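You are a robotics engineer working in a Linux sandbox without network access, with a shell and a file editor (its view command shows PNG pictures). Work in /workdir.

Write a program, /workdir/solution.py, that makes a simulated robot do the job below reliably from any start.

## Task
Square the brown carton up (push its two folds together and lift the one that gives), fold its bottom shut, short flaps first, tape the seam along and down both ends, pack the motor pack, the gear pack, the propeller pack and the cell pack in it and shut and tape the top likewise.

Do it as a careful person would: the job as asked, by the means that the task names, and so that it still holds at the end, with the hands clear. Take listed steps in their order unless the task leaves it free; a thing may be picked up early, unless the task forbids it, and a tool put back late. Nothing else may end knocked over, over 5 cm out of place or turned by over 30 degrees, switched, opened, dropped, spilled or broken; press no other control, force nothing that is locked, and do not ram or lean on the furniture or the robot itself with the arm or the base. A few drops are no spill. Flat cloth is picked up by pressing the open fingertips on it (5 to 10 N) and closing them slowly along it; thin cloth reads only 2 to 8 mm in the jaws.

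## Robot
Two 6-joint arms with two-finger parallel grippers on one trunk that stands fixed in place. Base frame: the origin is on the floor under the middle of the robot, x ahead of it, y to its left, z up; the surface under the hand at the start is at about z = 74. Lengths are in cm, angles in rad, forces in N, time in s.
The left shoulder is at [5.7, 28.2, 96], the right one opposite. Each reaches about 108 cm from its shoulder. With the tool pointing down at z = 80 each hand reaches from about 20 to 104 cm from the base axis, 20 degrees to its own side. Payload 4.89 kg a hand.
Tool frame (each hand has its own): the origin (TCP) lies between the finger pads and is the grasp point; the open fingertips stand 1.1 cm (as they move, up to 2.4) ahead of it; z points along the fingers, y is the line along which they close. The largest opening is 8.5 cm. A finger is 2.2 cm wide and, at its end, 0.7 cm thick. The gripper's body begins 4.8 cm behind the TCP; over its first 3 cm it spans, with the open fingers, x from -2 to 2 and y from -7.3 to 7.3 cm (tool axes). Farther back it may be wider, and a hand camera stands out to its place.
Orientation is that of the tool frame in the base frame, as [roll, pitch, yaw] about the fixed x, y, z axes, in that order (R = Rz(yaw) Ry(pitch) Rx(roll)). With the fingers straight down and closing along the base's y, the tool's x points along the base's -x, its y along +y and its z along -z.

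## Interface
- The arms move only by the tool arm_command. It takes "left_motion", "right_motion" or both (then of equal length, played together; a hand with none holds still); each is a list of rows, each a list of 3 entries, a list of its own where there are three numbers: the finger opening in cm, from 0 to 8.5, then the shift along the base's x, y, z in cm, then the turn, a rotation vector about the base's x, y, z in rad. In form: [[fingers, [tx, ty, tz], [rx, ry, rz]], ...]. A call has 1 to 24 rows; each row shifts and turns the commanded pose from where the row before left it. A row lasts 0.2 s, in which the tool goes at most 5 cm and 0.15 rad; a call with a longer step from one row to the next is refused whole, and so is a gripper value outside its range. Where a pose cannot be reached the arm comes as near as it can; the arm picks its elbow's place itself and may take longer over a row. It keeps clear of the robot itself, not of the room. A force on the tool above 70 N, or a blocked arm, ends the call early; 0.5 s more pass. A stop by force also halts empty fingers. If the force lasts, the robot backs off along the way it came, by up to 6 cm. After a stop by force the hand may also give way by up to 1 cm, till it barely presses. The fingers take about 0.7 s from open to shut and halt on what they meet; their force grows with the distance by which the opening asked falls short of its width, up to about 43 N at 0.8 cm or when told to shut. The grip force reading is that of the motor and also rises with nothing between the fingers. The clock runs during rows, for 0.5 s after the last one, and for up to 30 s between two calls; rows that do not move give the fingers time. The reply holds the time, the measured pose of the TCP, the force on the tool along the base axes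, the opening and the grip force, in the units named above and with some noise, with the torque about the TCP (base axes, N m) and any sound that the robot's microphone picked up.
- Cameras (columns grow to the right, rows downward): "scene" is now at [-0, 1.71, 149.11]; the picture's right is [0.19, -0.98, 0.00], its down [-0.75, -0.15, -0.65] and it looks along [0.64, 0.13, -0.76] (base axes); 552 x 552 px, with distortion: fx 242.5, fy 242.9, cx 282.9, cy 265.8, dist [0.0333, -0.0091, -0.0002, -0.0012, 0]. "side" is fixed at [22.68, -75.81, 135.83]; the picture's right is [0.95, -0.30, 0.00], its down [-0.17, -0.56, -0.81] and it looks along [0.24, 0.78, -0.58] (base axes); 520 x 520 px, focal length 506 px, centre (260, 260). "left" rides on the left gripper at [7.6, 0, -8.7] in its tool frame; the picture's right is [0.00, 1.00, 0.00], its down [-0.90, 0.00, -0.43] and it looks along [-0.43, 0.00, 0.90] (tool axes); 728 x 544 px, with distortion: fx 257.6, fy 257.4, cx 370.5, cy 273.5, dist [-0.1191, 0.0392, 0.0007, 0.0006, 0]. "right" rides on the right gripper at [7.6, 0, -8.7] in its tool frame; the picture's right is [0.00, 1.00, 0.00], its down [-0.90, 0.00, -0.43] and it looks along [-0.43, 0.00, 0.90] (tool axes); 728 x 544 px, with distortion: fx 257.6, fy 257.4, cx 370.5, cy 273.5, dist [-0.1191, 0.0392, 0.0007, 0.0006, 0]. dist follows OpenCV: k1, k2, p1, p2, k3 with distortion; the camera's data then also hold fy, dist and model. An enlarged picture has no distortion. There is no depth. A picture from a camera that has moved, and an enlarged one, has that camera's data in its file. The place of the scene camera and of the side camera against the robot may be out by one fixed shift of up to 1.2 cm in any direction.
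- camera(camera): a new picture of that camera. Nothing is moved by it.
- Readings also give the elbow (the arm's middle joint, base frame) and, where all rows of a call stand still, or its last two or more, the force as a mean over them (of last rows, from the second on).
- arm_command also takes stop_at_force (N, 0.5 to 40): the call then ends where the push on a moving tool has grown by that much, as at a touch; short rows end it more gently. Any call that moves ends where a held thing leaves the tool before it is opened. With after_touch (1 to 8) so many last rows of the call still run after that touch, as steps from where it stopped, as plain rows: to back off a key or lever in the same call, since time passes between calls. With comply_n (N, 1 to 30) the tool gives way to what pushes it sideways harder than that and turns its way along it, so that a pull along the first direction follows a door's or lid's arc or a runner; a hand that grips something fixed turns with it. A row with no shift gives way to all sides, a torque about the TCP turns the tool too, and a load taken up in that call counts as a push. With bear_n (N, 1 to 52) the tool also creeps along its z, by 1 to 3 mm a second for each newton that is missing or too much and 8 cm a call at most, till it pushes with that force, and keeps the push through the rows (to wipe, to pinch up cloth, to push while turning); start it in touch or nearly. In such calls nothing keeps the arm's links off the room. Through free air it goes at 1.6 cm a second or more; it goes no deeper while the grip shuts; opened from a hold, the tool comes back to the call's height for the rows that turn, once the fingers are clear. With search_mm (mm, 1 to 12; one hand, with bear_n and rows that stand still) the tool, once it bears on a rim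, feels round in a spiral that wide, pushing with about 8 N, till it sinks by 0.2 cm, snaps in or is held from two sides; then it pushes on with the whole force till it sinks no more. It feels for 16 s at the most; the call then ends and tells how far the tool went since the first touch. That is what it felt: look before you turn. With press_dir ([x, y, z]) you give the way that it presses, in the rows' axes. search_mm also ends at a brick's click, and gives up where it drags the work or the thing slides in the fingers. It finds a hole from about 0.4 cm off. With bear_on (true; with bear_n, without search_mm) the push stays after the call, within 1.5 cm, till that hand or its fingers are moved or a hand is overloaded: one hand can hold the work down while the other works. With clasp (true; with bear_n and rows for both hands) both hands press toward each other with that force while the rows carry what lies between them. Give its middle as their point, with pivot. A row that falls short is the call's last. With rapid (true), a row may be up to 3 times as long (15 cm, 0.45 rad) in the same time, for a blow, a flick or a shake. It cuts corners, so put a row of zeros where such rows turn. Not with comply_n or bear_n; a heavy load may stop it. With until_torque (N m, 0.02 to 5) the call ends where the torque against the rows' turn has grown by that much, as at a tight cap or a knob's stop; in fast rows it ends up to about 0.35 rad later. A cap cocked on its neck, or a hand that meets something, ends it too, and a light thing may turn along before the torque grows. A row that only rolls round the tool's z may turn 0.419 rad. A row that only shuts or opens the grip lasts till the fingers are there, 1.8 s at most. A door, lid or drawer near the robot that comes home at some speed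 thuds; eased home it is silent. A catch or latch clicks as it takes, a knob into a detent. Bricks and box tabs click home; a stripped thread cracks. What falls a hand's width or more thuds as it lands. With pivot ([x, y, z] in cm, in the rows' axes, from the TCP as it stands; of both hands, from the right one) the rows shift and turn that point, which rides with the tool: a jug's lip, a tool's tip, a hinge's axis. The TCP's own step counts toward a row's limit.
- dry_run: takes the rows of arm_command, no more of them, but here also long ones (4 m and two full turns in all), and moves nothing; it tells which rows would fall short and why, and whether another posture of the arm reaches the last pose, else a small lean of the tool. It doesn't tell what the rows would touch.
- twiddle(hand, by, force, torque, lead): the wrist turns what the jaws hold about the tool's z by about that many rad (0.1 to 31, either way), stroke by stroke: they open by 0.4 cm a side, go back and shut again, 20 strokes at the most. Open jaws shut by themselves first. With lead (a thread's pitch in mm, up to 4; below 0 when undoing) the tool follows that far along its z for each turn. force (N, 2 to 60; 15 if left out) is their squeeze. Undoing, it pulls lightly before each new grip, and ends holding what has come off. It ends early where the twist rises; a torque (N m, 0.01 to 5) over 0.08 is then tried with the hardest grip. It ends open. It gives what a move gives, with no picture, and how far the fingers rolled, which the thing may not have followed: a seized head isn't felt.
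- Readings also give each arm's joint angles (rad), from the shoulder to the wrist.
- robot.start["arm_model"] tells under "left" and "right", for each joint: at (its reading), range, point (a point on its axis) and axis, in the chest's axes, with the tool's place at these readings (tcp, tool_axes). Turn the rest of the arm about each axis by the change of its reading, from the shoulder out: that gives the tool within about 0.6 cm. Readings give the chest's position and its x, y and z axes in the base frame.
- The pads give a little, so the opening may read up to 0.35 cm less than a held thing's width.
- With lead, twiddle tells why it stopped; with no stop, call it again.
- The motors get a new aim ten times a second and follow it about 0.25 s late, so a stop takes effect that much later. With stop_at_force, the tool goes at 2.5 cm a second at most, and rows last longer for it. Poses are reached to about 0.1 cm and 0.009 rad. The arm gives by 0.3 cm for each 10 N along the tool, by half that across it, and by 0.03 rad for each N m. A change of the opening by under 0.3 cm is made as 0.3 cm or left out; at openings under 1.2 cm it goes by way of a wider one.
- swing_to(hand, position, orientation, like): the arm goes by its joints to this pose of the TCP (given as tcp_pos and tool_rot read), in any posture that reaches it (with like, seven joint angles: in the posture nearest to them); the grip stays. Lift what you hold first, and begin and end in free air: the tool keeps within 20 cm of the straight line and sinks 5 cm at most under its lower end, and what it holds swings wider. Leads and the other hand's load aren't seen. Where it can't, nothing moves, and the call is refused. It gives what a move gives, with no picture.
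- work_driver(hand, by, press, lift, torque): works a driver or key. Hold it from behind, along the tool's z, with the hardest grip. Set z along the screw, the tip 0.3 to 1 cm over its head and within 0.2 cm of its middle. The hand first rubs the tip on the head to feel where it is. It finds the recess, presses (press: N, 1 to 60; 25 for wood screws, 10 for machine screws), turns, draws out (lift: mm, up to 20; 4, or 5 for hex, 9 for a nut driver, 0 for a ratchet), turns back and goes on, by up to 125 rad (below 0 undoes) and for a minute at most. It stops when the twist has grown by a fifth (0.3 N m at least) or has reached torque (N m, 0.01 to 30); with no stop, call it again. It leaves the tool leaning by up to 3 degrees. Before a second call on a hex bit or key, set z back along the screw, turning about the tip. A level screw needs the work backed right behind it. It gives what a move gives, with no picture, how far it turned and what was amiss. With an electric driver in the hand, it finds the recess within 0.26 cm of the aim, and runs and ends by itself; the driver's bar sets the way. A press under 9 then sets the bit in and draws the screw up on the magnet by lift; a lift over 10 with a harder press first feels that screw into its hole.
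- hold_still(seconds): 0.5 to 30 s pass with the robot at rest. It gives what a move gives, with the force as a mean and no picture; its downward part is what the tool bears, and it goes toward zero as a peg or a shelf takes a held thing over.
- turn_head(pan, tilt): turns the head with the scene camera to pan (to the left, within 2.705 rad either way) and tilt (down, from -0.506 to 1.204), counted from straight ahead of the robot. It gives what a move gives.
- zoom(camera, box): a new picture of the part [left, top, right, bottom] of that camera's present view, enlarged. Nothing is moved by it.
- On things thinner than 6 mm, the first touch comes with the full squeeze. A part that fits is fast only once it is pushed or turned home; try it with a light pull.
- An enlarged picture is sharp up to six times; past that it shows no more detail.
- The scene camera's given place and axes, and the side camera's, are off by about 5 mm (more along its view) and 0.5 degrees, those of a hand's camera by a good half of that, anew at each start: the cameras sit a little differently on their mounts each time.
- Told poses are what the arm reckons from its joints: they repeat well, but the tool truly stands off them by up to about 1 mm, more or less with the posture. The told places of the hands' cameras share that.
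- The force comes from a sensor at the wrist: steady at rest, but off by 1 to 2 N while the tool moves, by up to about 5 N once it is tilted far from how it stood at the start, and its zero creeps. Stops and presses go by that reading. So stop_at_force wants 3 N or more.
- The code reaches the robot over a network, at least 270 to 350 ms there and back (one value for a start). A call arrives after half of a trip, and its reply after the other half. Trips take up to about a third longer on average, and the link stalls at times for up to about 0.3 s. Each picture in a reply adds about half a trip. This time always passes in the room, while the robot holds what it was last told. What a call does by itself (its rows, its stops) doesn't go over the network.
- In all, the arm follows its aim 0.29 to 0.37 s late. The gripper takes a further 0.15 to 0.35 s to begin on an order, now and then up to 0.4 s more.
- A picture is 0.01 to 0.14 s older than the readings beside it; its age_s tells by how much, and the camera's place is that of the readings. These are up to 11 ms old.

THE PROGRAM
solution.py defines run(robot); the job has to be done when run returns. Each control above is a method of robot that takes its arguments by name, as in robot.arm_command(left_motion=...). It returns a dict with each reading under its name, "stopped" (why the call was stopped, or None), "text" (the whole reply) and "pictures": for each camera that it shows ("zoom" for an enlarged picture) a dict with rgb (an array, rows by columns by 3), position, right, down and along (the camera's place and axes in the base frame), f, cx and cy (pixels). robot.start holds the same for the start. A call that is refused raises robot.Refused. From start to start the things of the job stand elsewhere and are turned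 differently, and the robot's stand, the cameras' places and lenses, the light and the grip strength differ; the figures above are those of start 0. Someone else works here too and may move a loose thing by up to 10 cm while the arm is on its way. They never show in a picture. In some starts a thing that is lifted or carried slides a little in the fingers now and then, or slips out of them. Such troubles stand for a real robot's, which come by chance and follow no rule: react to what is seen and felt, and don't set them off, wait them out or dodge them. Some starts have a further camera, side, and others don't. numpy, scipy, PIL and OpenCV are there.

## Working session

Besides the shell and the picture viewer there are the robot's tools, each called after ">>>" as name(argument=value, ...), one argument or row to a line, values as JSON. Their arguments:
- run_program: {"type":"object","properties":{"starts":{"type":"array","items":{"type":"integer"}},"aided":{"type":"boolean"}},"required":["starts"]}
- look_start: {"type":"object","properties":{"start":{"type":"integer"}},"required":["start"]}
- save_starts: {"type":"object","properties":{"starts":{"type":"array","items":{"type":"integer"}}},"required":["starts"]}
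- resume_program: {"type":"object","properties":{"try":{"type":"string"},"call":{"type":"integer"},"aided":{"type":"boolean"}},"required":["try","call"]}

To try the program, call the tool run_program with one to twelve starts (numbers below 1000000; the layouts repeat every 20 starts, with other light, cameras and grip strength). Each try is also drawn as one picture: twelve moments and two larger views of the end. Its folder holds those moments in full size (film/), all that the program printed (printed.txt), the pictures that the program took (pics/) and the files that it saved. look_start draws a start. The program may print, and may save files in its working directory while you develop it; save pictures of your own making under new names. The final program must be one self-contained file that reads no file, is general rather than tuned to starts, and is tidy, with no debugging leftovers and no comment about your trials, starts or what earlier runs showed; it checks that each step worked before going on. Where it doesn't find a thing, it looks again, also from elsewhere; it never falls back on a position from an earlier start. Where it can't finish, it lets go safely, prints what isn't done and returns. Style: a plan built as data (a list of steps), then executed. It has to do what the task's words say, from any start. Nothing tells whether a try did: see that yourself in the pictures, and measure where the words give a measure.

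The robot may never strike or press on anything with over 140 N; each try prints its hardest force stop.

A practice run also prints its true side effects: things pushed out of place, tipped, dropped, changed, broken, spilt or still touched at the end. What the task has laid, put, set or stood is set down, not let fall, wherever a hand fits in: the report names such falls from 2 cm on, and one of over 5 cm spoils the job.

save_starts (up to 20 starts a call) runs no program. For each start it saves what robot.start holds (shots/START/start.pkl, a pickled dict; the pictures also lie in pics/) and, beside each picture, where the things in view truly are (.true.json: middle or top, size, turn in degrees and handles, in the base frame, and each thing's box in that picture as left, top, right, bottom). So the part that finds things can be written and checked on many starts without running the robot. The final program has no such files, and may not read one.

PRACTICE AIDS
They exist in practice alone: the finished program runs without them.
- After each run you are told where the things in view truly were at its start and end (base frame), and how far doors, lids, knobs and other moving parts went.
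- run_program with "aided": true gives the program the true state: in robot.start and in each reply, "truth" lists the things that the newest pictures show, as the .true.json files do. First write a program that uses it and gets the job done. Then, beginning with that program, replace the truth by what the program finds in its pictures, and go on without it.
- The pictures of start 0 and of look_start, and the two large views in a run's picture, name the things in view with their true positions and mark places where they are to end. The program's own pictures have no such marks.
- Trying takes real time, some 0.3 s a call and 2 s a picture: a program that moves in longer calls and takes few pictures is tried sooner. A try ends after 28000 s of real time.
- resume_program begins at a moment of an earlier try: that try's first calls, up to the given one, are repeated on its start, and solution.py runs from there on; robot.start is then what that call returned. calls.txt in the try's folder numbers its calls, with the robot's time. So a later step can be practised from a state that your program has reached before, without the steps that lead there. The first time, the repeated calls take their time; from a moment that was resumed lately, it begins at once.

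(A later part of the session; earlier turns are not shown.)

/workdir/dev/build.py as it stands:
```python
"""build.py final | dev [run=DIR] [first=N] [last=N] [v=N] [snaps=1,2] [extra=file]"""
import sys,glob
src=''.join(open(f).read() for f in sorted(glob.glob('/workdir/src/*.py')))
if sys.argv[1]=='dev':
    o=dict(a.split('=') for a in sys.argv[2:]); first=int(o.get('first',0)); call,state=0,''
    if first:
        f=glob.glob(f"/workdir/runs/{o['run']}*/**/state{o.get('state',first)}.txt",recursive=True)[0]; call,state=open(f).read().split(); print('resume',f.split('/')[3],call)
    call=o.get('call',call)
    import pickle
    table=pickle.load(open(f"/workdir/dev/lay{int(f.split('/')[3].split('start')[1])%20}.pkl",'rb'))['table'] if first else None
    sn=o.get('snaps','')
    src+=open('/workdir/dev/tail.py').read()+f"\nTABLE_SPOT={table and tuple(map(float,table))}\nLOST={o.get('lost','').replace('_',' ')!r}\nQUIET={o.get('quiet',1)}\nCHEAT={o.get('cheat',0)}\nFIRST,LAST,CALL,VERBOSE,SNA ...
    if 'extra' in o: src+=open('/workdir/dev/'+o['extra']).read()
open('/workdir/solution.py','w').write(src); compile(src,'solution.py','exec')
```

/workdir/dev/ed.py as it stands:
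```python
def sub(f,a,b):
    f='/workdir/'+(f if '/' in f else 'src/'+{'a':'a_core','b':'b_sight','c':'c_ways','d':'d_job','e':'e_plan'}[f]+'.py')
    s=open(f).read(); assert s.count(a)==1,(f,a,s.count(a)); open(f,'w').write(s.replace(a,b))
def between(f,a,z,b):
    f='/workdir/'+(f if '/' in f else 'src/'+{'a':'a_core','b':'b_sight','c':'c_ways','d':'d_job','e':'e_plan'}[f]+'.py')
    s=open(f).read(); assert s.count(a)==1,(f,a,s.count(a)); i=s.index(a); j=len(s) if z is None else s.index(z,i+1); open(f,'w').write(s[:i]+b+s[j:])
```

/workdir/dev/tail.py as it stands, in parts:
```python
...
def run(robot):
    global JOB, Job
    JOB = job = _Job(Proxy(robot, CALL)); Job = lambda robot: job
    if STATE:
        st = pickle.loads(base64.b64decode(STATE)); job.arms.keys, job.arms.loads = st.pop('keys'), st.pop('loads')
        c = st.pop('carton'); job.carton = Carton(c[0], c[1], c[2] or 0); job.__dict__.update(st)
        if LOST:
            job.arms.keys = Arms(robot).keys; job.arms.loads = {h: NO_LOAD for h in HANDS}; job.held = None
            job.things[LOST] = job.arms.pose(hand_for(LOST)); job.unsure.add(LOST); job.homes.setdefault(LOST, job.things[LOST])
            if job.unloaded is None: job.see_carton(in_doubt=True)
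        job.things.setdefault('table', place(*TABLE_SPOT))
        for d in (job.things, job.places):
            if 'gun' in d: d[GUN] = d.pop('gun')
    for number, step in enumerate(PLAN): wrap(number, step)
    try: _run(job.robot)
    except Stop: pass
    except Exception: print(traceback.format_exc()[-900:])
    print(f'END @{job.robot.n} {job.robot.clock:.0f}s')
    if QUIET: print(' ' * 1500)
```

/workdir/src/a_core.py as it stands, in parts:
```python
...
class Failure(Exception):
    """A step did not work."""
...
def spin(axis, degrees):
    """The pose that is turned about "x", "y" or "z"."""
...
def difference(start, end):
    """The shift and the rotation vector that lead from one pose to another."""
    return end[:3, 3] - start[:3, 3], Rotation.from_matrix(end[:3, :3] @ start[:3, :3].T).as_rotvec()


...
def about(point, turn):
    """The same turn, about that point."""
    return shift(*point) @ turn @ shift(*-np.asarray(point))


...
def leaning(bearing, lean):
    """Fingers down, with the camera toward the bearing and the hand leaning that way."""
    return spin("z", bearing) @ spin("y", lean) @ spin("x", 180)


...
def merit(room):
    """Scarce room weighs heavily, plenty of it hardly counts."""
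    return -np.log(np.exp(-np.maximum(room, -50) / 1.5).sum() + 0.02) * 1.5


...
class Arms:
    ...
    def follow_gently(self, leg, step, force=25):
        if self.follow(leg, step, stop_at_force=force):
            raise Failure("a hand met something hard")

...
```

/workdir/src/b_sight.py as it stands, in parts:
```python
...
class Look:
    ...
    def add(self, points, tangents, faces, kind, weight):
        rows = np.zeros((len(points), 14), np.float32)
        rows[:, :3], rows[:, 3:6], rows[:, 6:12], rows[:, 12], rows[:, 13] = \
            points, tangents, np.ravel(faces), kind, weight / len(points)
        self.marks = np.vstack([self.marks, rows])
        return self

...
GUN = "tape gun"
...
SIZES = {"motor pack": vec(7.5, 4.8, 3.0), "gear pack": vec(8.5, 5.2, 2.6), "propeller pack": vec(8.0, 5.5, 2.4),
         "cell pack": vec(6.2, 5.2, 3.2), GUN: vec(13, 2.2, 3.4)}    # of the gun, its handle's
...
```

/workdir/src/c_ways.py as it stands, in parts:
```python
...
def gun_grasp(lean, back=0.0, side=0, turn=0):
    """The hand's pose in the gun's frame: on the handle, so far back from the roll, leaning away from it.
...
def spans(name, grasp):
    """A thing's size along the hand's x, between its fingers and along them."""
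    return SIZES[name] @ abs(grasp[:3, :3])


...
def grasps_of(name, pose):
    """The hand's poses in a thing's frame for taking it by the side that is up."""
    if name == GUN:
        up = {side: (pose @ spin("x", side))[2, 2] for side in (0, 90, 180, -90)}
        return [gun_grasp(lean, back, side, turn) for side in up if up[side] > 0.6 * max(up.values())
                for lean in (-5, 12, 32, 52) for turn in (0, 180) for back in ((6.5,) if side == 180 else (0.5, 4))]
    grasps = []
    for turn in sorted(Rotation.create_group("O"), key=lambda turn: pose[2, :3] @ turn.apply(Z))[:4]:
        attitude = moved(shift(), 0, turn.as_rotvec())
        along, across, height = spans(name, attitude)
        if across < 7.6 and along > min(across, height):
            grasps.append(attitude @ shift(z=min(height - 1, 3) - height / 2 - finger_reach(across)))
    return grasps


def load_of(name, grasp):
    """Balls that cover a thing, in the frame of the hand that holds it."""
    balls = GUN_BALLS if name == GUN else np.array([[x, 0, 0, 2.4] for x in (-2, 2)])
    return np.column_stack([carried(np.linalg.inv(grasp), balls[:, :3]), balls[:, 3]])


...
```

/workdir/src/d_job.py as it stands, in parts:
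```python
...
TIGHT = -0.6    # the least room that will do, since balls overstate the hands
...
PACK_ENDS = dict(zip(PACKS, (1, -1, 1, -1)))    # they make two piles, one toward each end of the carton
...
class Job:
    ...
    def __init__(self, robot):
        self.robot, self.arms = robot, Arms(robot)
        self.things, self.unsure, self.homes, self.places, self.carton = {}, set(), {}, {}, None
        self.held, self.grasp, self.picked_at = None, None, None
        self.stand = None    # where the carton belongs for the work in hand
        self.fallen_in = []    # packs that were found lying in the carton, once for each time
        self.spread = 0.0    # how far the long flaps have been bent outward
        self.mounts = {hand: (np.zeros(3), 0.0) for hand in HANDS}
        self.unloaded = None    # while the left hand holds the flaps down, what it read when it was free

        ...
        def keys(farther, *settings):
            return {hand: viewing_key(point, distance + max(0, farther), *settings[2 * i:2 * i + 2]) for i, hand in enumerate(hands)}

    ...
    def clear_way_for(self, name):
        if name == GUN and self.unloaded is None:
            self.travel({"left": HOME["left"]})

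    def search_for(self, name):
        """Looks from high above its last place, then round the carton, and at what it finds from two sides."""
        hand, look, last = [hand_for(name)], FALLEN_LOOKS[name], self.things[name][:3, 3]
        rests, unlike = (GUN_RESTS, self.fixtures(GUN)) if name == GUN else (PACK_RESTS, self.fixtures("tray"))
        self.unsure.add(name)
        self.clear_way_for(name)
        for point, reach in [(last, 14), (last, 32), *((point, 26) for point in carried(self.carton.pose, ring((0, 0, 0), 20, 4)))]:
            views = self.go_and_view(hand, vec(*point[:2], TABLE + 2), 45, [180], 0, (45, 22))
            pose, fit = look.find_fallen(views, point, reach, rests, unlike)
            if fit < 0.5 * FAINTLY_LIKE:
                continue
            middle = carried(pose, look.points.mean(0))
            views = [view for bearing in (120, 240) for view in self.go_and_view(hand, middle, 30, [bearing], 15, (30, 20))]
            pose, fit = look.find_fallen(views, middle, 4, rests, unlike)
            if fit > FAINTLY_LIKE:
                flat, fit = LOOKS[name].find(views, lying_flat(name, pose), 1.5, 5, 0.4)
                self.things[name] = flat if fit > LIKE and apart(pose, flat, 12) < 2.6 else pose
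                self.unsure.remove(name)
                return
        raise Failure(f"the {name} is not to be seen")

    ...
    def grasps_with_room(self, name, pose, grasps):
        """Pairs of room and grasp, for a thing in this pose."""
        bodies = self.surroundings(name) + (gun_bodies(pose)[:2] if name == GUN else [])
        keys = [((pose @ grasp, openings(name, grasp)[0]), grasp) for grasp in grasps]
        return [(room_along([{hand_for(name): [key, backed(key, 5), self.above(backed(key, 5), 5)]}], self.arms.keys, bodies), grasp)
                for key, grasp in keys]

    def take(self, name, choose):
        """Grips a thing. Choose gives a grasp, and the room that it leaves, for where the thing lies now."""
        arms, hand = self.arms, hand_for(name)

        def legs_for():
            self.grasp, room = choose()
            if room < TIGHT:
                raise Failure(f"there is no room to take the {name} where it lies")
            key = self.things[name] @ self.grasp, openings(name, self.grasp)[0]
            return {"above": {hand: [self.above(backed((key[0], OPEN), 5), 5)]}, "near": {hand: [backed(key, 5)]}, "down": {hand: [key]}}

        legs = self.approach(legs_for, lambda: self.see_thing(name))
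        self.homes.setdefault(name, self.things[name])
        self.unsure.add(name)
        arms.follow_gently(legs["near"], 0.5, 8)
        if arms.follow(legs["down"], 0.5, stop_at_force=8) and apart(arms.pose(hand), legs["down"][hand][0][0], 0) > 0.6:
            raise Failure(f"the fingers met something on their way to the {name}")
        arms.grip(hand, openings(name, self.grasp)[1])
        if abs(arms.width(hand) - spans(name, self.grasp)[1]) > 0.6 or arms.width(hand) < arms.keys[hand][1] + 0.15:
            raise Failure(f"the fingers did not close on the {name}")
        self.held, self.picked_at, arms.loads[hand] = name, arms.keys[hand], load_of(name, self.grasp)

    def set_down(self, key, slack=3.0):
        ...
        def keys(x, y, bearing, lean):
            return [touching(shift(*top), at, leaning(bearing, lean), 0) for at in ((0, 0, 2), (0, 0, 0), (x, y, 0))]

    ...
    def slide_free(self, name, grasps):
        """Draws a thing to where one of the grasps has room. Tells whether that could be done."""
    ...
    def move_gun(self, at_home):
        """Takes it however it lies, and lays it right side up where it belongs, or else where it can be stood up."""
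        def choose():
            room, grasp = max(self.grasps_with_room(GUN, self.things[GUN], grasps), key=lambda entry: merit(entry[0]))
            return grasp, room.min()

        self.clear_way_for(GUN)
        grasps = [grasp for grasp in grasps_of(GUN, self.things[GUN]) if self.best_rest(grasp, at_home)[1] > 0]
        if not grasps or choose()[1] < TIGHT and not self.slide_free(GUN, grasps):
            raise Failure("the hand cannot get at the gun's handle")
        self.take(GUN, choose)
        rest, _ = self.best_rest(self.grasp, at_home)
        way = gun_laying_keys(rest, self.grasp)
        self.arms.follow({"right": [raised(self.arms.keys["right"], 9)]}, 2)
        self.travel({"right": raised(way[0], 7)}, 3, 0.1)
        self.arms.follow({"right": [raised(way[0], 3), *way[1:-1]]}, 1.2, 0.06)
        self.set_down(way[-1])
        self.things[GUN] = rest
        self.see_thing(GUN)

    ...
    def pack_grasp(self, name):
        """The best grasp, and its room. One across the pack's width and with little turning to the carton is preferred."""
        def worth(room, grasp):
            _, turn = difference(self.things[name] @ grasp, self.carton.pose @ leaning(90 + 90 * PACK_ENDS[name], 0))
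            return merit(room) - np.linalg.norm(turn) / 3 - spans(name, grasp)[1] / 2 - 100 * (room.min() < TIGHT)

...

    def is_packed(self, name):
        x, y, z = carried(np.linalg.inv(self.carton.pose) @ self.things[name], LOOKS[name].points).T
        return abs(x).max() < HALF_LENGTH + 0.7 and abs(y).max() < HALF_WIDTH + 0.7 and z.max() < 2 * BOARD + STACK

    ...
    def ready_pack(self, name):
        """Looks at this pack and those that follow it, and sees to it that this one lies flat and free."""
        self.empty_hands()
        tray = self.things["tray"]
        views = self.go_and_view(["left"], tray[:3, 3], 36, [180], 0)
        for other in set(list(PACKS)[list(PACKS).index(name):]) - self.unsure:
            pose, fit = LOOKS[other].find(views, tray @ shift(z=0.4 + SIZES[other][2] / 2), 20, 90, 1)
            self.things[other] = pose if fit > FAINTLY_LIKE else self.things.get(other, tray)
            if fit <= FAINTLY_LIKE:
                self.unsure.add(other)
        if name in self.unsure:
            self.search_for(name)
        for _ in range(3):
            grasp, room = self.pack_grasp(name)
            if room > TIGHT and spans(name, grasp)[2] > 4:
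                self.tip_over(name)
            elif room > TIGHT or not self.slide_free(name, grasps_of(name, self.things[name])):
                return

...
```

```bash
cd /workdir; python3 - <<'E'
exec(open('dev/ed.py').read())
sub('c','''        up = {side: (pose @ spin("x", side))[2, 2] for side in (0, 90, 180, -90)}
        return [gun_grasp(lean, back, side, turn) for side in up if up[side] > 0.6 * max(up.values())
                for lean in (-5, 12, 32, 52) for turn in (0, 180) for back in ((6.5,) if side == 180 else (0.5, 4))]
''','''        backs = {0: (0.5, 4), 90: (2.3, 4.5), 180: (6.5,), -90: (2.3, 4.5)}    # these keep clear of its plate
        up = {side: (pose @ spin("x", side))[2, 2] for side in backs}
        return [gun_grasp(lean, back, side, turn) for side in up if up[side] > 0.6 * max(up.values())
                for lean in (-5, 12, 32, 52) for turn in (0, 180) for back in backs[side]]
''')
sub('d','''        self.held, self.grasp, self.picked_at = None, None, None
''','''        self.held, self.grasp, self.picked_at = None, None, None
        self.missed = []    # the grasps that have failed since the last one that held
''')
sub('d','''    def take(self, name, choose):
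''','''    def best_grasp(self, name, grasps, trouble=lambda grasp: 0):
        """The one with the most room and the least trouble, and its room. Having failed counts as trouble."""
        def worth(room, grasp):
            misses = sum(np.allclose(grasp, other) for other in self.missed)
            return merit(room) - trouble(grasp) - 1.5 * misses - 100 * (room.min() < TIGHT)

        room, grasp = max(self.grasps_with_room(name, self.things[name], grasps), key=lambda entry: worth(*entry))
        return grasp, room.min()

    def take(self, name, choose):
''')
sub('d','''        self.unsure.add(name)
        arms.follow_gently(legs["near"], 0.5, 8)
''','''        self.unsure.add(name)
        self.missed.append(self.grasp)
        arms.follow_gently(legs["near"], 0.5, 8)
''')
sub('d','''        self.held, self.picked_at, arms.loads[hand] = name, arms.keys[hand], load_of(name, self.grasp)
''','''        self.missed.clear()
        self.held, self.picked_at, arms.loads[hand] = name, arms.keys[hand], load_of(name, self.grasp)
''')
sub('d','''        def choose():
            room, grasp = max(self.grasps_with_room(GUN, self.things[GUN], grasps), key=lambda entry: merit(entry[0]))
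            return grasp, room.min()

        self.clear_way_for(GUN)
''','''        self.clear_way_for(GUN)
''')
sub('d','''        if not grasps or choose()[1] < TIGHT and not self.slide_free(GUN, grasps):
            raise Failure("the hand cannot get at the gun's handle")
        self.take(GUN, choose)
''','''        if not grasps or self.best_grasp(GUN, grasps)[1] < TIGHT and not self.slide_free(GUN, grasps):
            raise Failure("the hand cannot get at the gun's handle")
        self.take(GUN, lambda: self.best_grasp(GUN, grasps))
''')
between('d','''        def worth(room, grasp):
            _, turn = difference(self.things[name] @ grasp''','''    def is_packed''','''        def trouble(grasp):
            _, turn = difference(self.things[name] @ grasp, self.carton.pose @ leaning(90 + 90 * PACK_ENDS[name], 0))
            return np.linalg.norm(turn) / 3 + spans(name, grasp)[1] / 2

        return self.best_grasp(name, grasps_of(name, self.things[name]), trouble)

''')
E
python3 dev/build.py dev run=077_start106 first=10 state=13 call=93 lost=tape_gun last=16 v=1
```

```text
resume 077_start106 86
```

>>> resume_program(
  try="077_start106",
  call=93,
)

```text
start 106: the program ran to its end; ended at 517 s after 103 calls; force stops 0; side effects: none; picture: runs/080_start106/film.png
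truly, at the start (base frame, cm): brown carton middle [60.8, -29.4, 74.2], turned -101.0 degrees; motor pack middle [65.4, 11.3, 75.9], turned -82.0 degrees; brown carton inside top [56.9, -28.7, 81.8], turned -101.0 degrees; gear pack middle [56.5, 10.0, 75.7], turned -82.0 degrees; propeller pack middle [67.1, -0.6, 75.6], turned -82.0 degrees; cell pack middle [58.2, -1.9, 76.0], turned -82.0 degrees; packing tray middle [61.8, 4.7, 74.7], turned -172.0 degrees; brown carton back bottom flap middle [49.8, -42.6, 75.1], turned to 0.0 degrees (shut 90.0, open 0.0); brown carton back wall middle [58.0, -44.2, 75.1], turned to 178.0 degrees (shut 90.0, open 0.0); brown carton back top flap middle [66.3, -45.7, 75.1], turned to 0.0 degrees (shut 90.0, open 0.0); brown carton front bottom flap middle [52.5, -27.9, 74.2], turned to 0.0 degrees (shut 90.0, open 0.0); brown carton left bottom flap middle [53.5, -25.0, 74.8], turned to 0.0 degrees (shut 90.0, open 0.0); brown carton left wall middle [61.3, -26.5, 74.8], turned to 2.0 degrees (shut 90.0, open 0.0); brown carton front top flap middle [69.0, -31.0, 74.2], turned to 0.0 degrees (shut 90.0, open 0.0); brown carton left top flap middle [69.2, -27.9, 74.8], turned to 0.0 degrees (shut 90.0, open 0.0); blue tape gun middle [64.2, -68.9, 76.9], turned -16.0 degrees
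truly, at the end (base frame, cm): brown carton middle [47.7, -24.1, 86.1], turned -128.0 degrees; motor pack middle [65.4, 11.3, 75.9], turned -82.0 degrees; brown carton inside top [53.8, -28.8, 90.1], turned -128.0 degrees; gear pack middle [56.5, 10.0, 75.7], turned -82.0 degrees; propeller pack middle [67.1, -0.6, 75.6], turned -82.0 degrees; cell pack middle [58.2, -1.9, 76.0], turned -82.0 degrees; brown carton right bottom flap middle [49.6, -34.5, 90.3], turned to 90.0 degrees (shut 90.0, open 0.0); brown carton right wall middle [47.1, -37.5, 86.1], turned to 87.6 degrees (shut 90.0, open 0.0); brown carton left bottom flap middle [57.7, -23.5, 90.3], turned to 90.0 degrees (shut 90.0, open 0.0); brown carton back bottom flap middle [56.5, -31.6, 90.7], turned to 90.3 degrees (shut 90.0, open 0.0); brown carton front bottom flap middle [50.8, -26.4, 90.7], turned to 90.3 degrees (shut 90.0, open 0.0); brown carton left wall middle [60.2, -20.5, 86.1], turned to 87.6 degrees (shut 90.0, open 0.0); brown carton back wall middle [59.5, -33.9, 86.1], turned to 92.4 degrees (shut 90.0, open 0.0); brown carton right top flap middle [47.1, -37.4, 78.2], turned to -0.0 degrees (shut 90.0, open 0.0); brown carton left top flap middle [60.2, -20.5, 78.2], turned to -0.0 degrees (shut 90.0, open 0.0); brown carton back top flap middle [59.5, -33.9, 77.8], turned to 1.4 degrees (shut 90.0, open 0.0)
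truly, parts that move: brown carton back bottom flap turns from 90 (shut) to 0 (open) degrees: 0 at the start, 0 to 90.3 on the way, 90.3 at the end; brown carton back wall turns from 90 (shut) to 0 (open) degrees: 178 at the start, 92.4 to 178 on the way, 92.4 at the end; brown carton back top flap turns from 90 (shut) to 0 (open) degrees: 0 at the start, 0 to 7.4 on the way, 1.4 at the end; brown carton front bottom flap turns from 90 (shut) to 0 (open) degrees: 0 at the start, 0 to 90.3 on the way, 90.3 at the end; brown carton left bottom flap turns from 90 (shut) to 0 (open) degrees: 0 at the start, 0 to 90 on the way, 90 at the end; brown carton left wall turns from 90 (shut) to 0 (open) degrees: 2 at the start, 2 to 87.6 on the way, 87.6 at the end; brown carton front top flap turns from 90 (shut) to 0 (open) degrees: 0 at the start, 0 to 2.2 on the way, 1.3 at the end; brown carton left top flap turns from 90 (shut) to 0 (open) degrees: 0 at the start, 0 to 0 on the way, -0 at the end
iews 2 reach 4 [51.9 -66.8 74.0] up [0.0 0.0 1.0] fit 0.26
  124 search_for tape gun [51.9 -66.8 -25.0] fit 0.31
#11 see where the bottom's seam lies @124 359s
  126 carton 1,2 moved [-0.4 0.2 1.6] fit 0.32
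  128 carton 1,2 moved [-0.1 0.2 1.1] fit 0.27
#12 take the tape gun for the bottom @128 372s
  131 see_thing tape gun [51.0 -66.1 -25.4] fit 0.41
  136 grasp slide 1.3 turn -1.2 fit 0.56 err 
#13 tape the bottom @138 401s
  141 grasp slide 0.0 turn 0.3 fit 0.56 err 
  182 474s move:1230 r3 l[2.9 -0.2 10.0] R[-6.5 -2.2 -4.5]w2.21 [-12.08  -5.8   49.  ] heard: snap
#14 put the tape gun back after the bottom @184 479s
  186 grasp slide -0.0 turn -0.2 fit 0.58 err 
  188 496s set_down:tape gun r8 l[2.3 1.5 -1.9] R[1.5 -1.3 -0.9]w2.21 STOP row 5 (right hand): the force on the tool changed
  191 see_thing tape gun [52.7 -67.6 -16.7] fit 0.35
#15 check the bottom's tape @191 500s
  194 carton 1,2 moved [-0.2 -0.1 0.8] fit 0.47
  196 carton 1,2 moved [-0.2 0.1 0.6] fit 0.39
END @196 516s
```

```bash
cd /workdir; grep -n "SLIP\|Could not\|^#3[6-9]" runs/077_start107/printed.txt | cut -c1-170 | head -30; ls runs/077_start107/state3[6-9]*; echo; grep -n "SLIP\|Could not\|^#2[0-9]" runs/077_start106/printed.txt | cut -c1-170 | head -50
```

```text
50:  137 SLIP in lay_gun_down hand at [ 38.92 -61.29  78.31]
83:  240 SLIP in pack hand at [57.43  8.58 84.38]
85:Could not pack the propeller pack: what the left hand held has slipped out.
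108:Could not fold the top's short flaps: the left hand found nothing to press on.
116:#36 see where the top's seam lies @338 792s
118:#37 take the tape gun for the top @340 792s
121:#38 tape the top @350 820s
142:#39 put the tape gun back after the top @394 893s
144:  397 SLIP in travel hand at [ 34.89 -47.64 106.21]
146:Could not put the tape gun back after the top: what the right hand held has slipped out.
147:#39 put the tape gun back after the top @400 903s
150:Could not put the tape gun back after the top: no free way for the arms.
151:#39 put the tape gun back after the top @404 910s
154:Could not put the tape gun back after the top: no free way for the arms.
155:#39 put the tape gun back after the top @408 916s
158:Could not put the tape gun back after the top: no free way for the arms.
159:#39 put the tape gun back after the top @412 922s
162:Could not put the tape gun back after the top: no free way for the arms.
runs/077_start107/state36.txt
runs/077_start107/state37.txt
runs/077_start107/state38.txt
runs/077_start107/state39.txt

30:  89 SLIP in travel hand at [ 63.06 -65.94 103.91]
32:Could not tape the bottom: what the right hand held has slipped out.
40:Could not have the tape gun at hand while holding the bottom: the fingers did not close on the tape gun.
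49:Could not have the tape gun at hand for the bottom: the fingers did not close on the tape gun.
113:#20 have the motor pack at hand @315 871s
114:#21 pack the motor pack @318 882s
119:#22 have the carton in its place for the gear pack @335 927s
120:#23 have the gear pack at hand @335 927s
121:#24 pack the gear pack @337 933s
124:  347 SLIP in travel hand at [ 50.76 -29.27  96.75]
126:Could not pack the gear pack: what the left hand held has slipped out.
127:#22 have the carton in its place for the gear pack @350 966s
128:#23 have the gear pack at hand @350 966s
137:#24 pack the gear pack @380 1071s
141:Could not pack the gear pack: a move was stopped in row 5 (left hand): the force on the tool passed its limit at 74 N (the readings are from after the stop); the comm
142:#22 have the carton in its place for the gear pack @389 1100s
143:#23 have the gear pack at hand @389 1100s
152:#24 pack the gear pack @419 1203s
156:Could not pack the gear pack: a move was stopped in row 5 (left hand): the force on the tool passed its limit at 75 N (the readings are from after the stop); the comm
157:#22 have the carton in its place for the gear pack @428 1231s
158:#23 have the gear pack at hand @428 1231s
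163:#24 pack the gear pack @438 1263s
164:#25 have the carton in its place for the propeller pack @438 1263s
165:#26 have the propeller pack at hand @438 1263s
166:#27 pack the propeller pack @440 1275s
176:#28 have the carton in its place for the cell pack @464 1334s
177:#29 have the cell pack at hand @464 1334s
181:  476 SLIP in travel hand at [ 61.39 -10.94 114.48]
183:Could not pack the cell pack: what the left hand held has slipped out.
184:#28 have the carton in its place for the cell pack @479 1370s
185:#29 have the cell pack at hand @479 1370s
193:Could not pack the cell pack: the fingers met something on their way to the cell pack.
194:#28 have the carton in its place for the cell pack @498 1429s
195:#29 have the cell pack at hand @498 1429s
203:Could not pack the cell pack: the fingers met something on their way to the cell pack.
204:#28 have the carton in its place for the cell pack @518 1493s
205:#29 have the cell pack at hand @518 1493s
213:Could not pack the cell pack: the fingers met something on their way to the cell pack.
214:#28 have the carton in its place for the cell pack @538 1558s
215:#29 have the cell pack at hand @538 1558s
234:Could not fold the top's short flaps: the carton is not to be seen as it should be.
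242:Could not fold the top's short flaps: the carton is not to be seen as it should be.
250:Could not fold the top's short flaps: the carton is not to be seen as it should be.
258:Could not fold the top's short flaps: the carton is not to be seen as it should be.
266:Could not fold the top's short flaps: the carton is not to be seen as it should be.
```

```bash
cd /workdir; python3 - <<'E'
exec(open('dev/ed.py').read())
sub('dev/tail.py',"job.__dict__.update(st)","job.__dict__.update(st)")
E
python3 dev/build.py dev run=077_start107 first=39 call=400 lost=tape_gun v=1
```

```text
resume 077_start107 394
```

>>> resume_program(
  try="077_start107",
  call=400,
  aided=true,
)

```text
start 107: the program ran to its end; ended at 1098 s after 64 calls; force stops 0; side effects: none; picture: runs/081_start107/film.png
truly, at the start (base frame, cm): brown carton middle [40.5, -20.0, 74.2], turned -90.0 degrees; motor pack middle [50.4, 18.6, 75.9], turned -54.0 degrees; brown carton inside top [36.5, -20.0, 81.8], turned -90.0 degrees; gear pack middle [43.0, 13.3, 75.7], turned -54.0 degrees; propeller pack middle [57.4, 8.9, 75.6], turned -54.0 degrees; cell pack middle [50.0, 3.6, 76.0], turned -54.0 degrees; packing tray middle [50.2, 11.1, 74.7], turned -144.0 degrees; carton leaflet middle [70.5, -27.5, 87.3], turned -90.0 degrees; brown carton back top flap middle [48.9, -35.0, 75.1], turned to 0.0 degrees (shut 90.0, open 0.0); blue tape gun middle [45.6, -59.5, 76.9], turned 0.0 degrees; brown carton back wall middle [40.5, -35.0, 75.1], turned to 178.0 degrees (shut 90.0, open 0.0); brown carton front top flap middle [48.9, -20.0, 74.2], turned to 0.0 degrees (shut 90.0, open 0.0); brown carton left top flap middle [48.5, -17.0, 74.8], turned to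 0.0 degrees (shut 90.0, open 0.0)
truly, at the end (base frame, cm): brown carton middle [51.2, -25.2, 78.7], turned -114.0 degrees; motor pack middle [45.8, -18.0, 76.2], turned -113.0 degrees; brown carton inside top [44.2, -22.1, 74.8], turned -114.0 degrees; gear pack middle [42.0, -27.2, 76.0], turned -114.0 degrees; propeller pack middle [45.7, -17.9, 78.9], turned -114.0 degrees; cell pack middle [41.8, -27.3, 78.9], turned -115.0 degrees; brown carton right top flap middle [41.1, -28.6, 82.9], turned to 89.9 degrees (shut 90.0, open 0.0); brown carton right wall middle [39.7, -32.1, 78.7], turned to 87.5 degrees (shut 90.0, open 0.0); brown carton front top flap middle [47.7, -23.6, 83.3], turned to 90.2 degrees (shut 90.0, open 0.0)
truly, parts that move: brown carton back top flap turns from 90 (shut) to 0 (open) degrees: 0 at the start, 0 to 90.2 on the way, 90.2 at the end; brown carton back wall turns from 90 (shut) to 0 (open) degrees: 178 at the start, 45 to 178 on the way, 92.5 at the end; brown carton front top flap turns from 90 (shut) to 0 (open) degrees: 0 at the start, -14.8 to 90.3 on the way, 90.2 at the end; brown carton left top flap turns from 90 (shut) to 0 (open) degrees: 0 at the start, 0 to 100.2 on the way, 89.9 at the end; brown carton left wall turns from 90 (shut) to 0 (open) degrees: 2 at the start, 2 to 135 on the way, 87.5 at the end; brown carton left bottom flap turns from 90 (shut) to 0 (open) degrees: 0 at the start, 0 to 97.4 on the way, 89.7 at the end; brown carton back bottom flap turns from 90 (shut) to 0 (open) degrees: 0 at the start, -12.3 to 90.3 on the way, 90 at the end; brown carton front bottom flap turns from 90 (shut) to 0 (open) degrees: 0 at the start, 0 to 90.3 on the way, 90.1 at the end
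 0/0
  434 see_thing tape gun [40.5 -42.7 -50.6] fit 0.49 err [-0.2 0.2 0.0] 0 tilt 0/0
  442 1045s set_down:tape gun r13 l[1.0 0.3 0.4] R[0.3 -0.7 -3.4]w2.20 STOP row 10 (right hand): the force on the tool change
  445 see_thing tape gun [48.7 -66.9 -5.9] fit 0.44 err [-0.2 -0.1 0.0] 0 tilt 0/0
  448 see_thing tape gun [48.2 -66.9 -5.5] fit 0.39 err [-0.7 -0.0 0.0] 1 tilt 0/0
  456 1076s set_down:tape gun r13 l[0.1 0.3 -0.4] R[1.3 0.9 3.1]w2.20 STOP row 9 (right hand): the force on the tool changed
  459 see_thing tape gun [36.0 -61.3 0.2] fit 0.33 err [-0.2 -0.2 0.0] -1 tilt 0/0
#40 check the top's tape @459 1079s
  461 carton 3,4 moved [0.0 -0.3 0.7] fit 0.38 err [0.1 -0.2 0.0] bbf=90 btf=90 bw=92 fbf=90 ftf=90 lbf=90 ltf=90 lw=88 rtf=90 rw=88
  463 carton 3,4 moved [-0.4 -0.0 1.0] fit 0.32 err [-0.3 0.1 0.3] bbf=90 btf=90 bw=92 fbf=90 ftf=90 lbf=90 ltf=90 lw=88 rtf=90 rw=88
#41 slide the tray back if it was moved @463 1092s
#42 take the hands clear @463 1092s
Done.
END @464 1098s
```

```bash
cd /workdir; sed -n 121,165p runs/077_start106/printed.txt | cut -c1-190; python3 dev/build.py dev run=077_start106 first=22 state=24 call=350 lost=gear_pack v=1
```

```text
#24 pack the gear pack @337 933s
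  339 see_thing gear pack [56.5 9.8 -81.1] fit 0.53 err [-0.0 -0.2 0.0] 1 tilt 0/0
  345 958s travel:443 r20 L[-1.1 -0.2 -0.4]w6.13 r[-0.7 -1.5 -0.1] heard: thud
  347 SLIP in travel hand at [ 50.76 -29.27  96.75]
  348 snap F[-0.21 -7.73  4.7 ] B[-0.21  7.6   4.7 ] L[10.51 -0.16  4.7 ] R[-10.87   0.11   4.7 ] dyaw -0.2 bbf=90 bw=91 fbf=90 lw=89 rbf=90 rw=89
Could not pack the gear pack: what the left hand held has slipped out.
#22 have the carton in its place for the gear pack @350 966s
#23 have the gear pack at hand @350 966s
  355 fallen gear pack views 1 reach 14 [51.5 -30.5 75.7] up [-0.0 0.1 1.0] fit 0.41 err [0.2 -0.2 -0.3] 1 tilt 6/0
  361 fallen gear pack views 2 reach 4 [51.1 -30.5 75.7] up [-0.0 0.1 1.0] fit 0.52 err [-0.2 -0.2 -0.3] -0 tilt 6/0
  361 search_for gear pack [51.2 -30.7 55.3] fit 0.50 err [-0.1 -0.4 -0.7] 0 tilt 0/0
  search drag [-0.  1. 70.  8.] room 0.3 at 5
  366 1031s drag:1570 r16 L[-0.8 -0.9 0.2]w0.00 r[0.3 -1.4 0.4] STOP row 7 (left hand): the force on the tool changed 
  374 fallen gear pack views 1 reach 14 [51.4 -29.2 75.7] up [-0.1 0.1 1.0] fit 0.43 err [0.2 -0.2 -0.3] 1 tilt 5/0
  380 fallen gear pack views 2 reach 4 [51.1 -29.2 76.0] up [-0.0 -0.0 1.0] fit 0.53 err [-0.1 -0.2 -0.0] 1 tilt 2/0
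  380 search_for gear pack [51.1 -29.3 54.7] fit 0.47 err [-0.1 -0.3 -0.7] 1 tilt 0/0
#24 pack the gear pack @380 1071s
  384 see_thing gear pack [51.1 -29.5 55.2] fit 0.52 err [-0.1 -0.5 -0.7] 1 tilt 0/0
  386 1095s take:gear pack r5 L[0.1 0.8 4.3]w6.55 r[-1.1 -1.9 0.6] STOP row 5 (left hand): the force on the tool passed i
  387 snap F[ 0.51 -7.03  4.7 ] B[0.59 8.23 5.5 ] L[11.22  0.68  4.7 ] R[-10.15   0.81   5.1 ] dyaw -1.2 bbf=90 btf=-3 bw=91 fbf=90 ftf=4 lbf=90 lw=89 rbf=90 rw=89
Could not pack the gear pack: a move was stopped in row 5 (left hand): the force on the tool passed its limit at 74 N (the readings are from after the stop); the commanded pose is now the me
#22 have the carton in its place for the gear pack @389 1100s
#23 have the gear pack at hand @389 1100s
  394 fallen gear pack views 1 reach 14 [52.0 -30.7 75.7] up [0.0 -0.1 1.0] fit 0.42 err [0.2 -0.2 -0.3] 1 tilt 5/0
  401 fallen gear pack views 2 reach 4 [51.8 -30.7 75.9] up [-0.1 -0.0 1.0] fit 0.52 err [-0.0 -0.2 -0.1] -0 tilt 4/0
  401 search_for gear pack [51.7 -30.8 59.9] fit 0.47 err [-0.1 -0.3 -0.7] -0 tilt 0/0
  search drag [-1.  1. 75.  5.] room 0.0 at 5
  405 1164s drag:1570 r16 L[-0.5 -0.5 0.7]w0.00 r[-0.2 -2.1 0.4] STOP row 6 (left hand): the force on the tool changed 
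  412 fallen gear pack views 1 reach 14 [51.5 -29.9 75.5] up [-0.0 -0.1 1.0] fit 0.46 err [0.2 -0.3 -0.5] 1 tilt 5/0
  419 fallen gear pack views 2 reach 4 [51.2 -29.8 75.8] up [0.1 -0.0 1.0] fit 0.53 err [-0.1 -0.2 -0.2] 1 tilt 6/0
  419 search_for gear pack [51.2 -29.9 -120.4] fit 0.47 err [-0.1 -0.3 -0.7] 1 tilt 0/0
#24 pack the gear pack @419 1203s
  423 see_thing gear pack [51.2 -30.1 -120.0] fit 0.52 err [-0.1 -0.5 -0.7] 1 tilt 0/0
  425 1226s take:gear pack r5 L[-0.8 1.2 4.7]w6.69 r[-0.5 -2.0 -0.2] STOP row 5 (left hand): the force on the tool passed i
  426 snap F[ 0.75 -7.36  4.7 ] B[-0.52  7.86  6.1 ] L[10.73  1.49  4.7 ] R[-10.53  -0.57   5.4 ] dyaw 3.8 bbf=90 btf=-7 bw=91 fbf=90 ftf=10 lbf=90 lw=89 rbf=90 rw=89
Could not pack the gear pack: a move was stopped in row 5 (left hand): the force on the tool passed its limit at 75 N (the readings are from after the stop); the commanded pose is now the me
#22 have the carton in its place for the gear pack @428 1231s
#23 have the gear pack at hand @428 1231s
  433 fallen gear pack views 1 reach 14 [52.9 -32.2 75.7] up [-0.0 -0.1 1.0] fit 0.44 err [0.2 -0.2 -0.3] 0 tilt 6/0
  438 fallen gear pack views 2 reach 4 [52.7 -32.1 76.2] up [-0.0 -0.0 1.0] fit 0.52 err [-0.0 -0.1 0.2] 0 tilt 1/0
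  438 search_for gear pack [52.6 -32.4 68.2] fit 0.42 err [-0.1 -0.4 -0.7] 0 tilt 0/0
  search drag [-2.  2. 74. 15.] room -0.7 at 2
#24 pack the gear pack @438 1263s
#25 have the carton in its place for the propeller pack @438 1263s
#26 have the propeller pack at hand @438 1263s
resume 077_start106 337
```

>>> resume_program(
  try="077_start106",
  call=350,
  aided=true,
)

```text
start 106: the program ran to its end; ended at 1549 s after 213 calls; force stops 0; side effects: kit gears was dropped, not set down; picture: runs/082_start106/film.png
truly, at the start (base frame, cm): brown carton middle [60.8, -29.4, 74.2], turned -101.0 degrees; motor pack middle [65.4, 11.3, 75.9], turned -82.0 degrees; brown carton inside top [56.9, -28.7, 81.8], turned -101.0 degrees; gear pack middle [56.5, 10.0, 75.7], turned -82.0 degrees; propeller pack middle [67.1, -0.6, 75.6], turned -82.0 degrees; cell pack middle [58.2, -1.9, 76.0], turned -82.0 degrees; packing tray middle [61.8, 4.7, 74.7], turned -172.0 degrees; brown carton back bottom flap middle [49.8, -42.6, 75.1], turned to 0.0 degrees (shut 90.0, open 0.0); brown carton back wall middle [58.0, -44.2, 75.1], turned to 178.0 degrees (shut 90.0, open 0.0); brown carton back top flap middle [66.3, -45.7, 75.1], turned to 0.0 degrees (shut 90.0, open 0.0); brown carton front bottom flap middle [52.5, -27.9, 74.2], turned to 0.0 degrees (shut 90.0, open 0.0); brown carton left bottom flap middle [53.5, -25.0, 74.8], turned to 0.0 degrees (shut 90.0, open 0.0); brown carton left wall middle [61.3, -26.5, 74.8], turned to 2.0 degrees (shut 90.0, open 0.0); brown carton front top flap middle [69.0, -31.0, 74.2], turned to 0.0 degrees (shut 90.0, open 0.0); brown carton left top flap middle [69.2, -27.9, 74.8], turned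 to 0.0 degrees (shut 90.0, open 0.0); blue tape gun middle [64.2, -68.9, 76.9], turned -16.0 degrees
truly, at the end (base frame, cm): brown carton middle [59.3, -31.8, 78.7], turned -140.0 degrees; motor pack middle [57.8, -22.8, 76.2], turned -139.0 degrees; gear pack middle [51.5, -29.8, 76.0], turned -125.0 degrees; propeller pack middle [58.0, -22.7, 78.9], turned -138.0 degrees; cell pack middle [51.1, -29.1, 78.9], turned -140.0 degrees; brown carton right top flap middle [49.1, -30.4, 82.9], turned to 90.0 degrees (shut 90.0, open 0.0); brown carton right wall middle [46.2, -32.9, 78.7], turned to 89.4 degrees (shut 90.0, open 0.0); brown carton front top flap middle [56.9, -28.9, 83.3], turned to 90.3 degrees (shut 90.0, open 0.0)
truly, parts that move: brown carton back bottom flap turns from 90 (shut) to 0 (open) degrees: 0 at the start, 0 to 90.3 on the way, 90 at the end; brown carton back wall turns from 90 (shut) to 0 (open) degrees: 178 at the start, 90.4 to 178 on the way, 90.6 at the end; brown carton back top flap turns from 90 (shut) to 0 (open) degrees: 0 at the start, 0 to 90.3 on the way, 90.3 at the end; brown carton front bottom flap turns from 90 (shut) to 0 (open) degrees: 0 at the start, 0 to 90.3 on the way, 90 at the end; brown carton left bottom flap turns from 90 (shut) to 0 (open) degrees: 0 at the start, 0 to 90 on the way, 89.7 at the end; brown carton left wall turns from 90 (shut) to 0 (open) degrees: 2 at the start, 2 to 89.6 on the way, 89.4 at the end; brown carton front top flap turns from 90 (shut) to 0 (open) degrees: 0 at the start, -16.2 to 90.3 on the way, 90.3 at the end; brown carton left top flap turns from 90 (shut) to 0 (open) degrees: 0 at the start, 0 to 97.1 on the way, 90 at the end
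 3 (left hand): the held thing left the tool; 
  546 1499s move:1230 r2 l[2.4 2.2 10.8] R[-9.8 -3.8 -2.3]w2.21 [-11.54  -5.8   35.  ] heard: snap, rip
  548 1503s move:1230 r7 l[2.2 2.1 10.5] R[-3.7 -3.6 -4.5]w2.21 [-15.54   4.    55.  ] heard: snap
#39 put the tape gun back after the top @549 1505s
  551 grasp slide 0.0 turn -0.5 fit 0.60 err [-0.0 -0.1 -0.3]
  553 1523s set_down:tape gun r8 l[1.6 0.8 -2.2] R[1.6 -1.4 -1.9]w2.21 STOP row 5 (right hand): the force on the tool changed
  556 see_thing tape gun [53.0 -67.8 -15.6] fit 0.35 err [-0.7 0.1 0.0] 0 tilt 0/0
#40 check the top's tape @556 1526s
  559 carton 3,4 moved [-0.1 0.2 -0.7] fit 0.41 err [-0.3 0.1 -0.5] bbf=90 btf=90 bw=91 fbf=90 ftf=90 lbf=90 ltf=90 lw=89 rbf=90 rtf=90 rw=89
  561 carton 3,4 moved [-0.1 0.1 0.7] fit 0.41 err [-0.2 -0.0 0.9] bbf=90 btf=90 bw=91 fbf=90 ftf=90 lbf=90 ltf=90 lw=89 rbf=90 rtf=90 rw=89
#41 slide the tray back if it was moved @561 1541s
#42 take the hands clear @561 1541s
Done.
END @563 1549s
```

```bash
cd /workdir; cut -c1-180 runs/082_start106/printed.txt | grep -v "^ *$" | grep -v "rip$" | head -90
```

```text
  352 carton 3,2 moved [-0.6 -0.1 0.2] fit 0.42 err [-0.4 -0.1 0.4] bbf=90 bw=91 fbf=90 lbf=90 rbf=90 rw=89
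  355 carton 3,2 moved [-0.3 -0.2 -0.9] fit 0.33 err [-0.1 -0.2 -0.7] bbf=90 bw=91 fbf=90 lbf=90 lw=89 rbf=90 rw=89
  355 carton 3,2 moved [-0.3 -0.2 -0.8] fit 0.33 err [-0.1 -0.2 -0.6] bbf=90 bw=91 fbf=90 lbf=90 lw=89 rbf=90 rw=89
#22 have the carton in its place for the gear pack @355 973s
#23 have the gear pack at hand @355 973s
  360 fallen gear pack views 1 reach 14 [51.3 -30.7 75.6] up [-0.1 -0.0 1.0] fit 0.42 err [-0.0 -0.4 -0.4] -0 tilt 4/0
  366 fallen gear pack views 2 reach 4 [51.1 -30.4 76.1] up [0.0 0.1 1.0] fit 0.49 err [-0.2 -0.1 0.1] 0 tilt 4/0
  366 search_for gear pack [51.1 -30.6 54.4] fit 0.44 err [-0.2 -0.3 -0.7] -1 tilt 0/0
  search drag [ 0.  1. 64. 11.] room -0.3 at 5
  370 1043s drag:1590 r16 L[-1.1 -1.5 0.6]w0.00 r[-0.1 -1.1 0.2] STOP row 6 (left hand): the force on the tool changed 
  377 fallen gear pack views 1 reach 14 [51.3 -29.9 75.5] up [-0.0 -0.0 1.0] fit 0.42 err [0.0 -0.4 -0.5] -0 tilt 2/0
  383 fallen gear pack views 2 reach 4 [51.2 -29.5 76.3] up [-0.0 0.1 1.0] fit 0.48 err [-0.1 -0.0 0.3] -0 tilt 3/0
  383 search_for gear pack [51.2 -29.8 54.7] fit 0.42 err [-0.1 -0.3 -0.7] -0 tilt 0/0
#24 pack the gear pack @383 1077s
  387 see_thing gear pack [51.2 -29.9 55.1] fit 0.52 err [-0.1 -0.4 -0.7] 0 tilt 0/0
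  389 1105s take:gear pack r24 L[-1.5 -1.1 -0.7]w6.80 r[-0.0 -1.0 0.6] STOP row 19 (left hand): the force on the tool changed
  LAST  386 1098s travel:443 r4 L[-0.7 -0.4 -1.0]w8.51 r[0.1 -1.1 0.4]
  LAST  388 1100s travel:443 r1 L[-0.7 -0.9 -0.6]w8.51 r[0.2 -0.9 0.4]
  LAST  389 1105s take:gear pack r24 L[-1.5 -1.1 -0.7]w6.80 r[-0.0 -1.0 0.6] STOP row 19 (left hand): the force on the tool changed
  LAST pack:2059 take:1538 follow_gently:388
  391 snap F[ 0.7  -7.07  4.7 ] B[0.53 8.33 4.7 ] L[11.3   0.66  4.7 ] R[-10.08   0.61   4.7 ] dyaw -0.3 bbf=90 bw=91 fbf=90 lbf=90 lw=89 rbf=90 rw=89
Could not pack the gear pack: a hand met something hard.
#22 have the carton in its place for the gear pack @393 1109s
#23 have the gear pack at hand @393 1109s
  398 fallen gear pack views 1 reach 14 [51.4 -29.9 75.6] up [-0.1 -0.0 1.0] fit 0.40 err [0.1 -0.4 -0.4] -1 tilt 4/0
  404 fallen gear pack views 2 reach 4 [51.3 -29.5 76.3] up [0.0 0.0 1.0] fit 0.49 err [-0.0 -0.0 0.3] -0 tilt 3/0
  404 search_for gear pack [51.2 -29.8 54.8] fit 0.43 err [-0.1 -0.3 -0.7] -0 tilt 0/0
#24 pack the gear pack @404 1149s
  408 see_thing gear pack [51.2 -29.8 54.4] fit 0.52 err [-0.1 -0.3 -0.7] -1 tilt 0/0
  410 1176s take:gear pack r24 L[-1.6 -0.0 0.8]w6.80 r[0.4 -1.7 0.6] STOP row 19 (left hand): the force on the tool changed
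  LAST  407 1169s travel:443 r2 L[-1.2 -0.2 -0.8]w8.32 r[-0.1 -1.7 0.6]
  LAST  409 1172s travel:443 r1 L[-1.0 -0.2 -0.8]w8.32 r[0.1 -2.1 0.6]
  LAST  410 1176s take:gear pack r24 L[-1.6 -0.0 0.8]w6.80 r[0.4 -1.7 0.6] STOP row 19 (left hand): the force on the tool changed
  LAST pack:2059 take:1538 follow_gently:388
  411 snap F[ 0.7  -7.07  4.7 ] B[0.53 8.33 4.7 ] L[11.3   0.66  4.7 ] R[-10.08   0.61   4.7 ] dyaw -0.3 bbf=90 bw=91 fbf=90 lbf=90 lw=89 rbf=90 rw=89
Could not pack the gear pack: a hand met something hard.
#22 have the carton in its place for the gear pack @413 1181s
#23 have the gear pack at hand @413 1181s
  418 fallen gear pack views 1 reach 14 [51.3 -30.0 75.7] up [0.1 0.0 1.0] fit 0.42 err [0.0 -0.5 -0.3] -1 tilt 5/0
  424 fallen gear pack views 2 reach 4 [51.3 -29.6 76.2] up [0.1 0.1 1.0] fit 0.48 err [-0.0 -0.1 0.2] 0 tilt 4/0
  424 search_for gear pack [51.2 -29.8 55.2] fit 0.44 err [-0.1 -0.3 -0.7] 0 tilt 0/0
#24 pack the gear pack @424 1220s
#25 have the carton in its place for the propeller pack @424 1220s
#26 have the propeller pack at hand @424 1220s
#27 pack the propeller pack @426 1232s
  429 see_thing propeller pack [67.0 -0.7 -81.6] fit 0.51 err [-0.1 -0.1 0.0] 0 tilt 0/0
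  437 carton 3,2 moved [0.9 0.6 1.9] fit 0.35 err [0.3 -0.1 2.3] bbf=90 bw=91 fbf=90 lbf=90 lw=89 rbf=90 rw=89
  440 1271s set_down:propeller pack r24 L[-1.0 -0.2 0.7]w5.40 r[-0.3 -1.9 0.6] STOP row 14 (left hand): the force on the tool changed
  443 see_thing propeller pack [57.9 -22.6 -138.4] fit 0.49 err [-0.1 -0.1 0.1] 1 tilt 0/0
#28 have the carton in its place for the cell pack @443 1275s
#29 have the cell pack at hand @443 1275s
#30 pack the cell pack @445 1281s
  447 see_thing cell pack [58.2 -2.1 98.4] fit 0.45 err [0.0 -0.2 0.0] 0 tilt 0/0
  455 carton 3,2 moved [-0.5 -0.2 -2.3] fit 0.36 err [-0.1 -0.3 -0.0] bbf=90 bw=91 fbf=90 lbf=90 lw=89 rbf=90 rw=89
  458 1318s set_down:cell pack r24 L[-0.5 0.0 -1.7]w5.21 r[0.3 -1.9 0.4] STOP row 15 (left hand): the force on the tool changed
  461 see_thing cell pack [50.9 -29.0 38.5] fit 0.50 err [-0.1 -0.2 0.0] -1 tilt 0/0
#31 have the carton in its place for the top @461 1322s
#32 have the tape gun at hand for the top @461 1322s
#33 fold the top's short flaps @461 1322s
  464 carton 3,2 moved [0.2 0.2 0.9] fit 0.36 err [0.1 -0.1 0.9] bbf=90 bw=91 fbf=90 lbf=90 lw=89 rbf=90 rw=89
#34 fold the top's long flaps @477 1358s
  480 carton 3,3 moved [-0.3 -0.1 0.7] fit 0.33 err [-0.2 -0.1 1.6] bbf=90 bw=91 fbf=90 ftf=-5 lbf=90 ltf=97 lw=89 rbf=90 rtf=97 rw=89
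#35 have the tape gun at hand while holding the top @491 1397s
#36 see where the top's seam lies @491 1397s
  493 carton 3,4 moved [-0.1 -0.2 -0.4] fit 0.33 err [-0.1 -0.1 0.2] bbf=90 btf=90 bw=91 fbf=90 ftf=90 lbf=90 ltf=90 lw=89 rbf=90 rtf=90 rw=89
#37 take the tape gun for the top @493 1397s
  496 see_thing tape gun [53.0 -67.8 -15.8] fit 0.37 err [-0.8 0.2 0.0] 0 tilt 0/0
  501 grasp slide 0.9 turn -1.5 fit 0.66 err [-0.1 0.1 -0.2]
#38 tape the top @503 1428s
  506 grasp slide -0.0 turn -0.3 fit 0.61 err [-0.2 0.1 -0.2]
  526 1465s hold_flaps:1959 r7 L[2.4 0.5 -1.2]w5.96 r[-3.4 -3.8 -3.2] STOP row 3 (left hand): the held thing left the tool; 
  548 1503s move:1230 r7 l[2.2 2.1 10.5] R[-3.7 -3.6 -4.5]w2.21 [-15.54   4.    55.  ] heard: snap
#39 put the tape gun back after the top @549 1505s
  551 grasp slide 0.0 turn -0.5 fit 0.60 err [-0.0 -0.1 -0.3]
  553 1523s set_down:tape gun r8 l[1.6 0.8 -2.2] R[1.6 -1.4 -1.9]w2.21 STOP row 5 (right hand): the force on the tool changed
  556 see_thing tape gun [53.0 -67.8 -15.6] fit 0.35 err [-0.7 0.1 0.0] 0 tilt 0/0
#40 check the top's tape @556 1526s
  559 carton 3,4 moved [-0.1 0.2 -0.7] fit 0.41 err [-0.3 0.1 -0.5] bbf=90 btf=90 bw=91 fbf=90 ftf=90 lbf=90 ltf=90 lw=89 rbf=90 rtf=90 rw=89
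  561 carton 3,4 moved [-0.1 0.1 0.7] fit 0.41 err [-0.2 -0.0 0.9] bbf=90 btf=90 bw=91 fbf=90 ftf=90 lbf=90 ltf=90 lw=89 rbf=90 rtf=90 rw=89
#41 slide the tray back if it was moved @561 1541s
#42 take the hands clear @561 1541s
Done.
END @563 1549s
```

```bash
cd /workdir; python3 - <<'E'
exec(open('dev/ed.py').read())
sub('c','''    return SIZES[name] @ abs(grasp[:3, :3])
''','''    return SIZES[name] @ abs(grasp[:3, :3]).round()
''')
sub('d','''        return self.best_grasp(name, grasps_of(name, self.things[name]), trouble)
''','''        grasps = grasps_of(name, self.things[name])
        if self.is_packed(name):    # between the walls, the hand may have to lean
            grasps = [grasp @ about(2 * Z, spin("x", aside) @ spin("y", ahead))
                      for grasp in grasps for aside in (-14, -7, 0, 7, 14) for ahead in (-10, 0, 10)]
        return self.best_grasp(name, grasps, trouble)
''')
sub('d','''            elif room > TIGHT or not self.slide_free(''','''            elif room > TIGHT or self.is_packed(name) or not self.slide_free(''')
E
python3 dev/build.py dev run=077_start106 first=22 state=24 call=350 lost=gear_pack v=1 last=26
```

```text
resume 077_start106 337
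```

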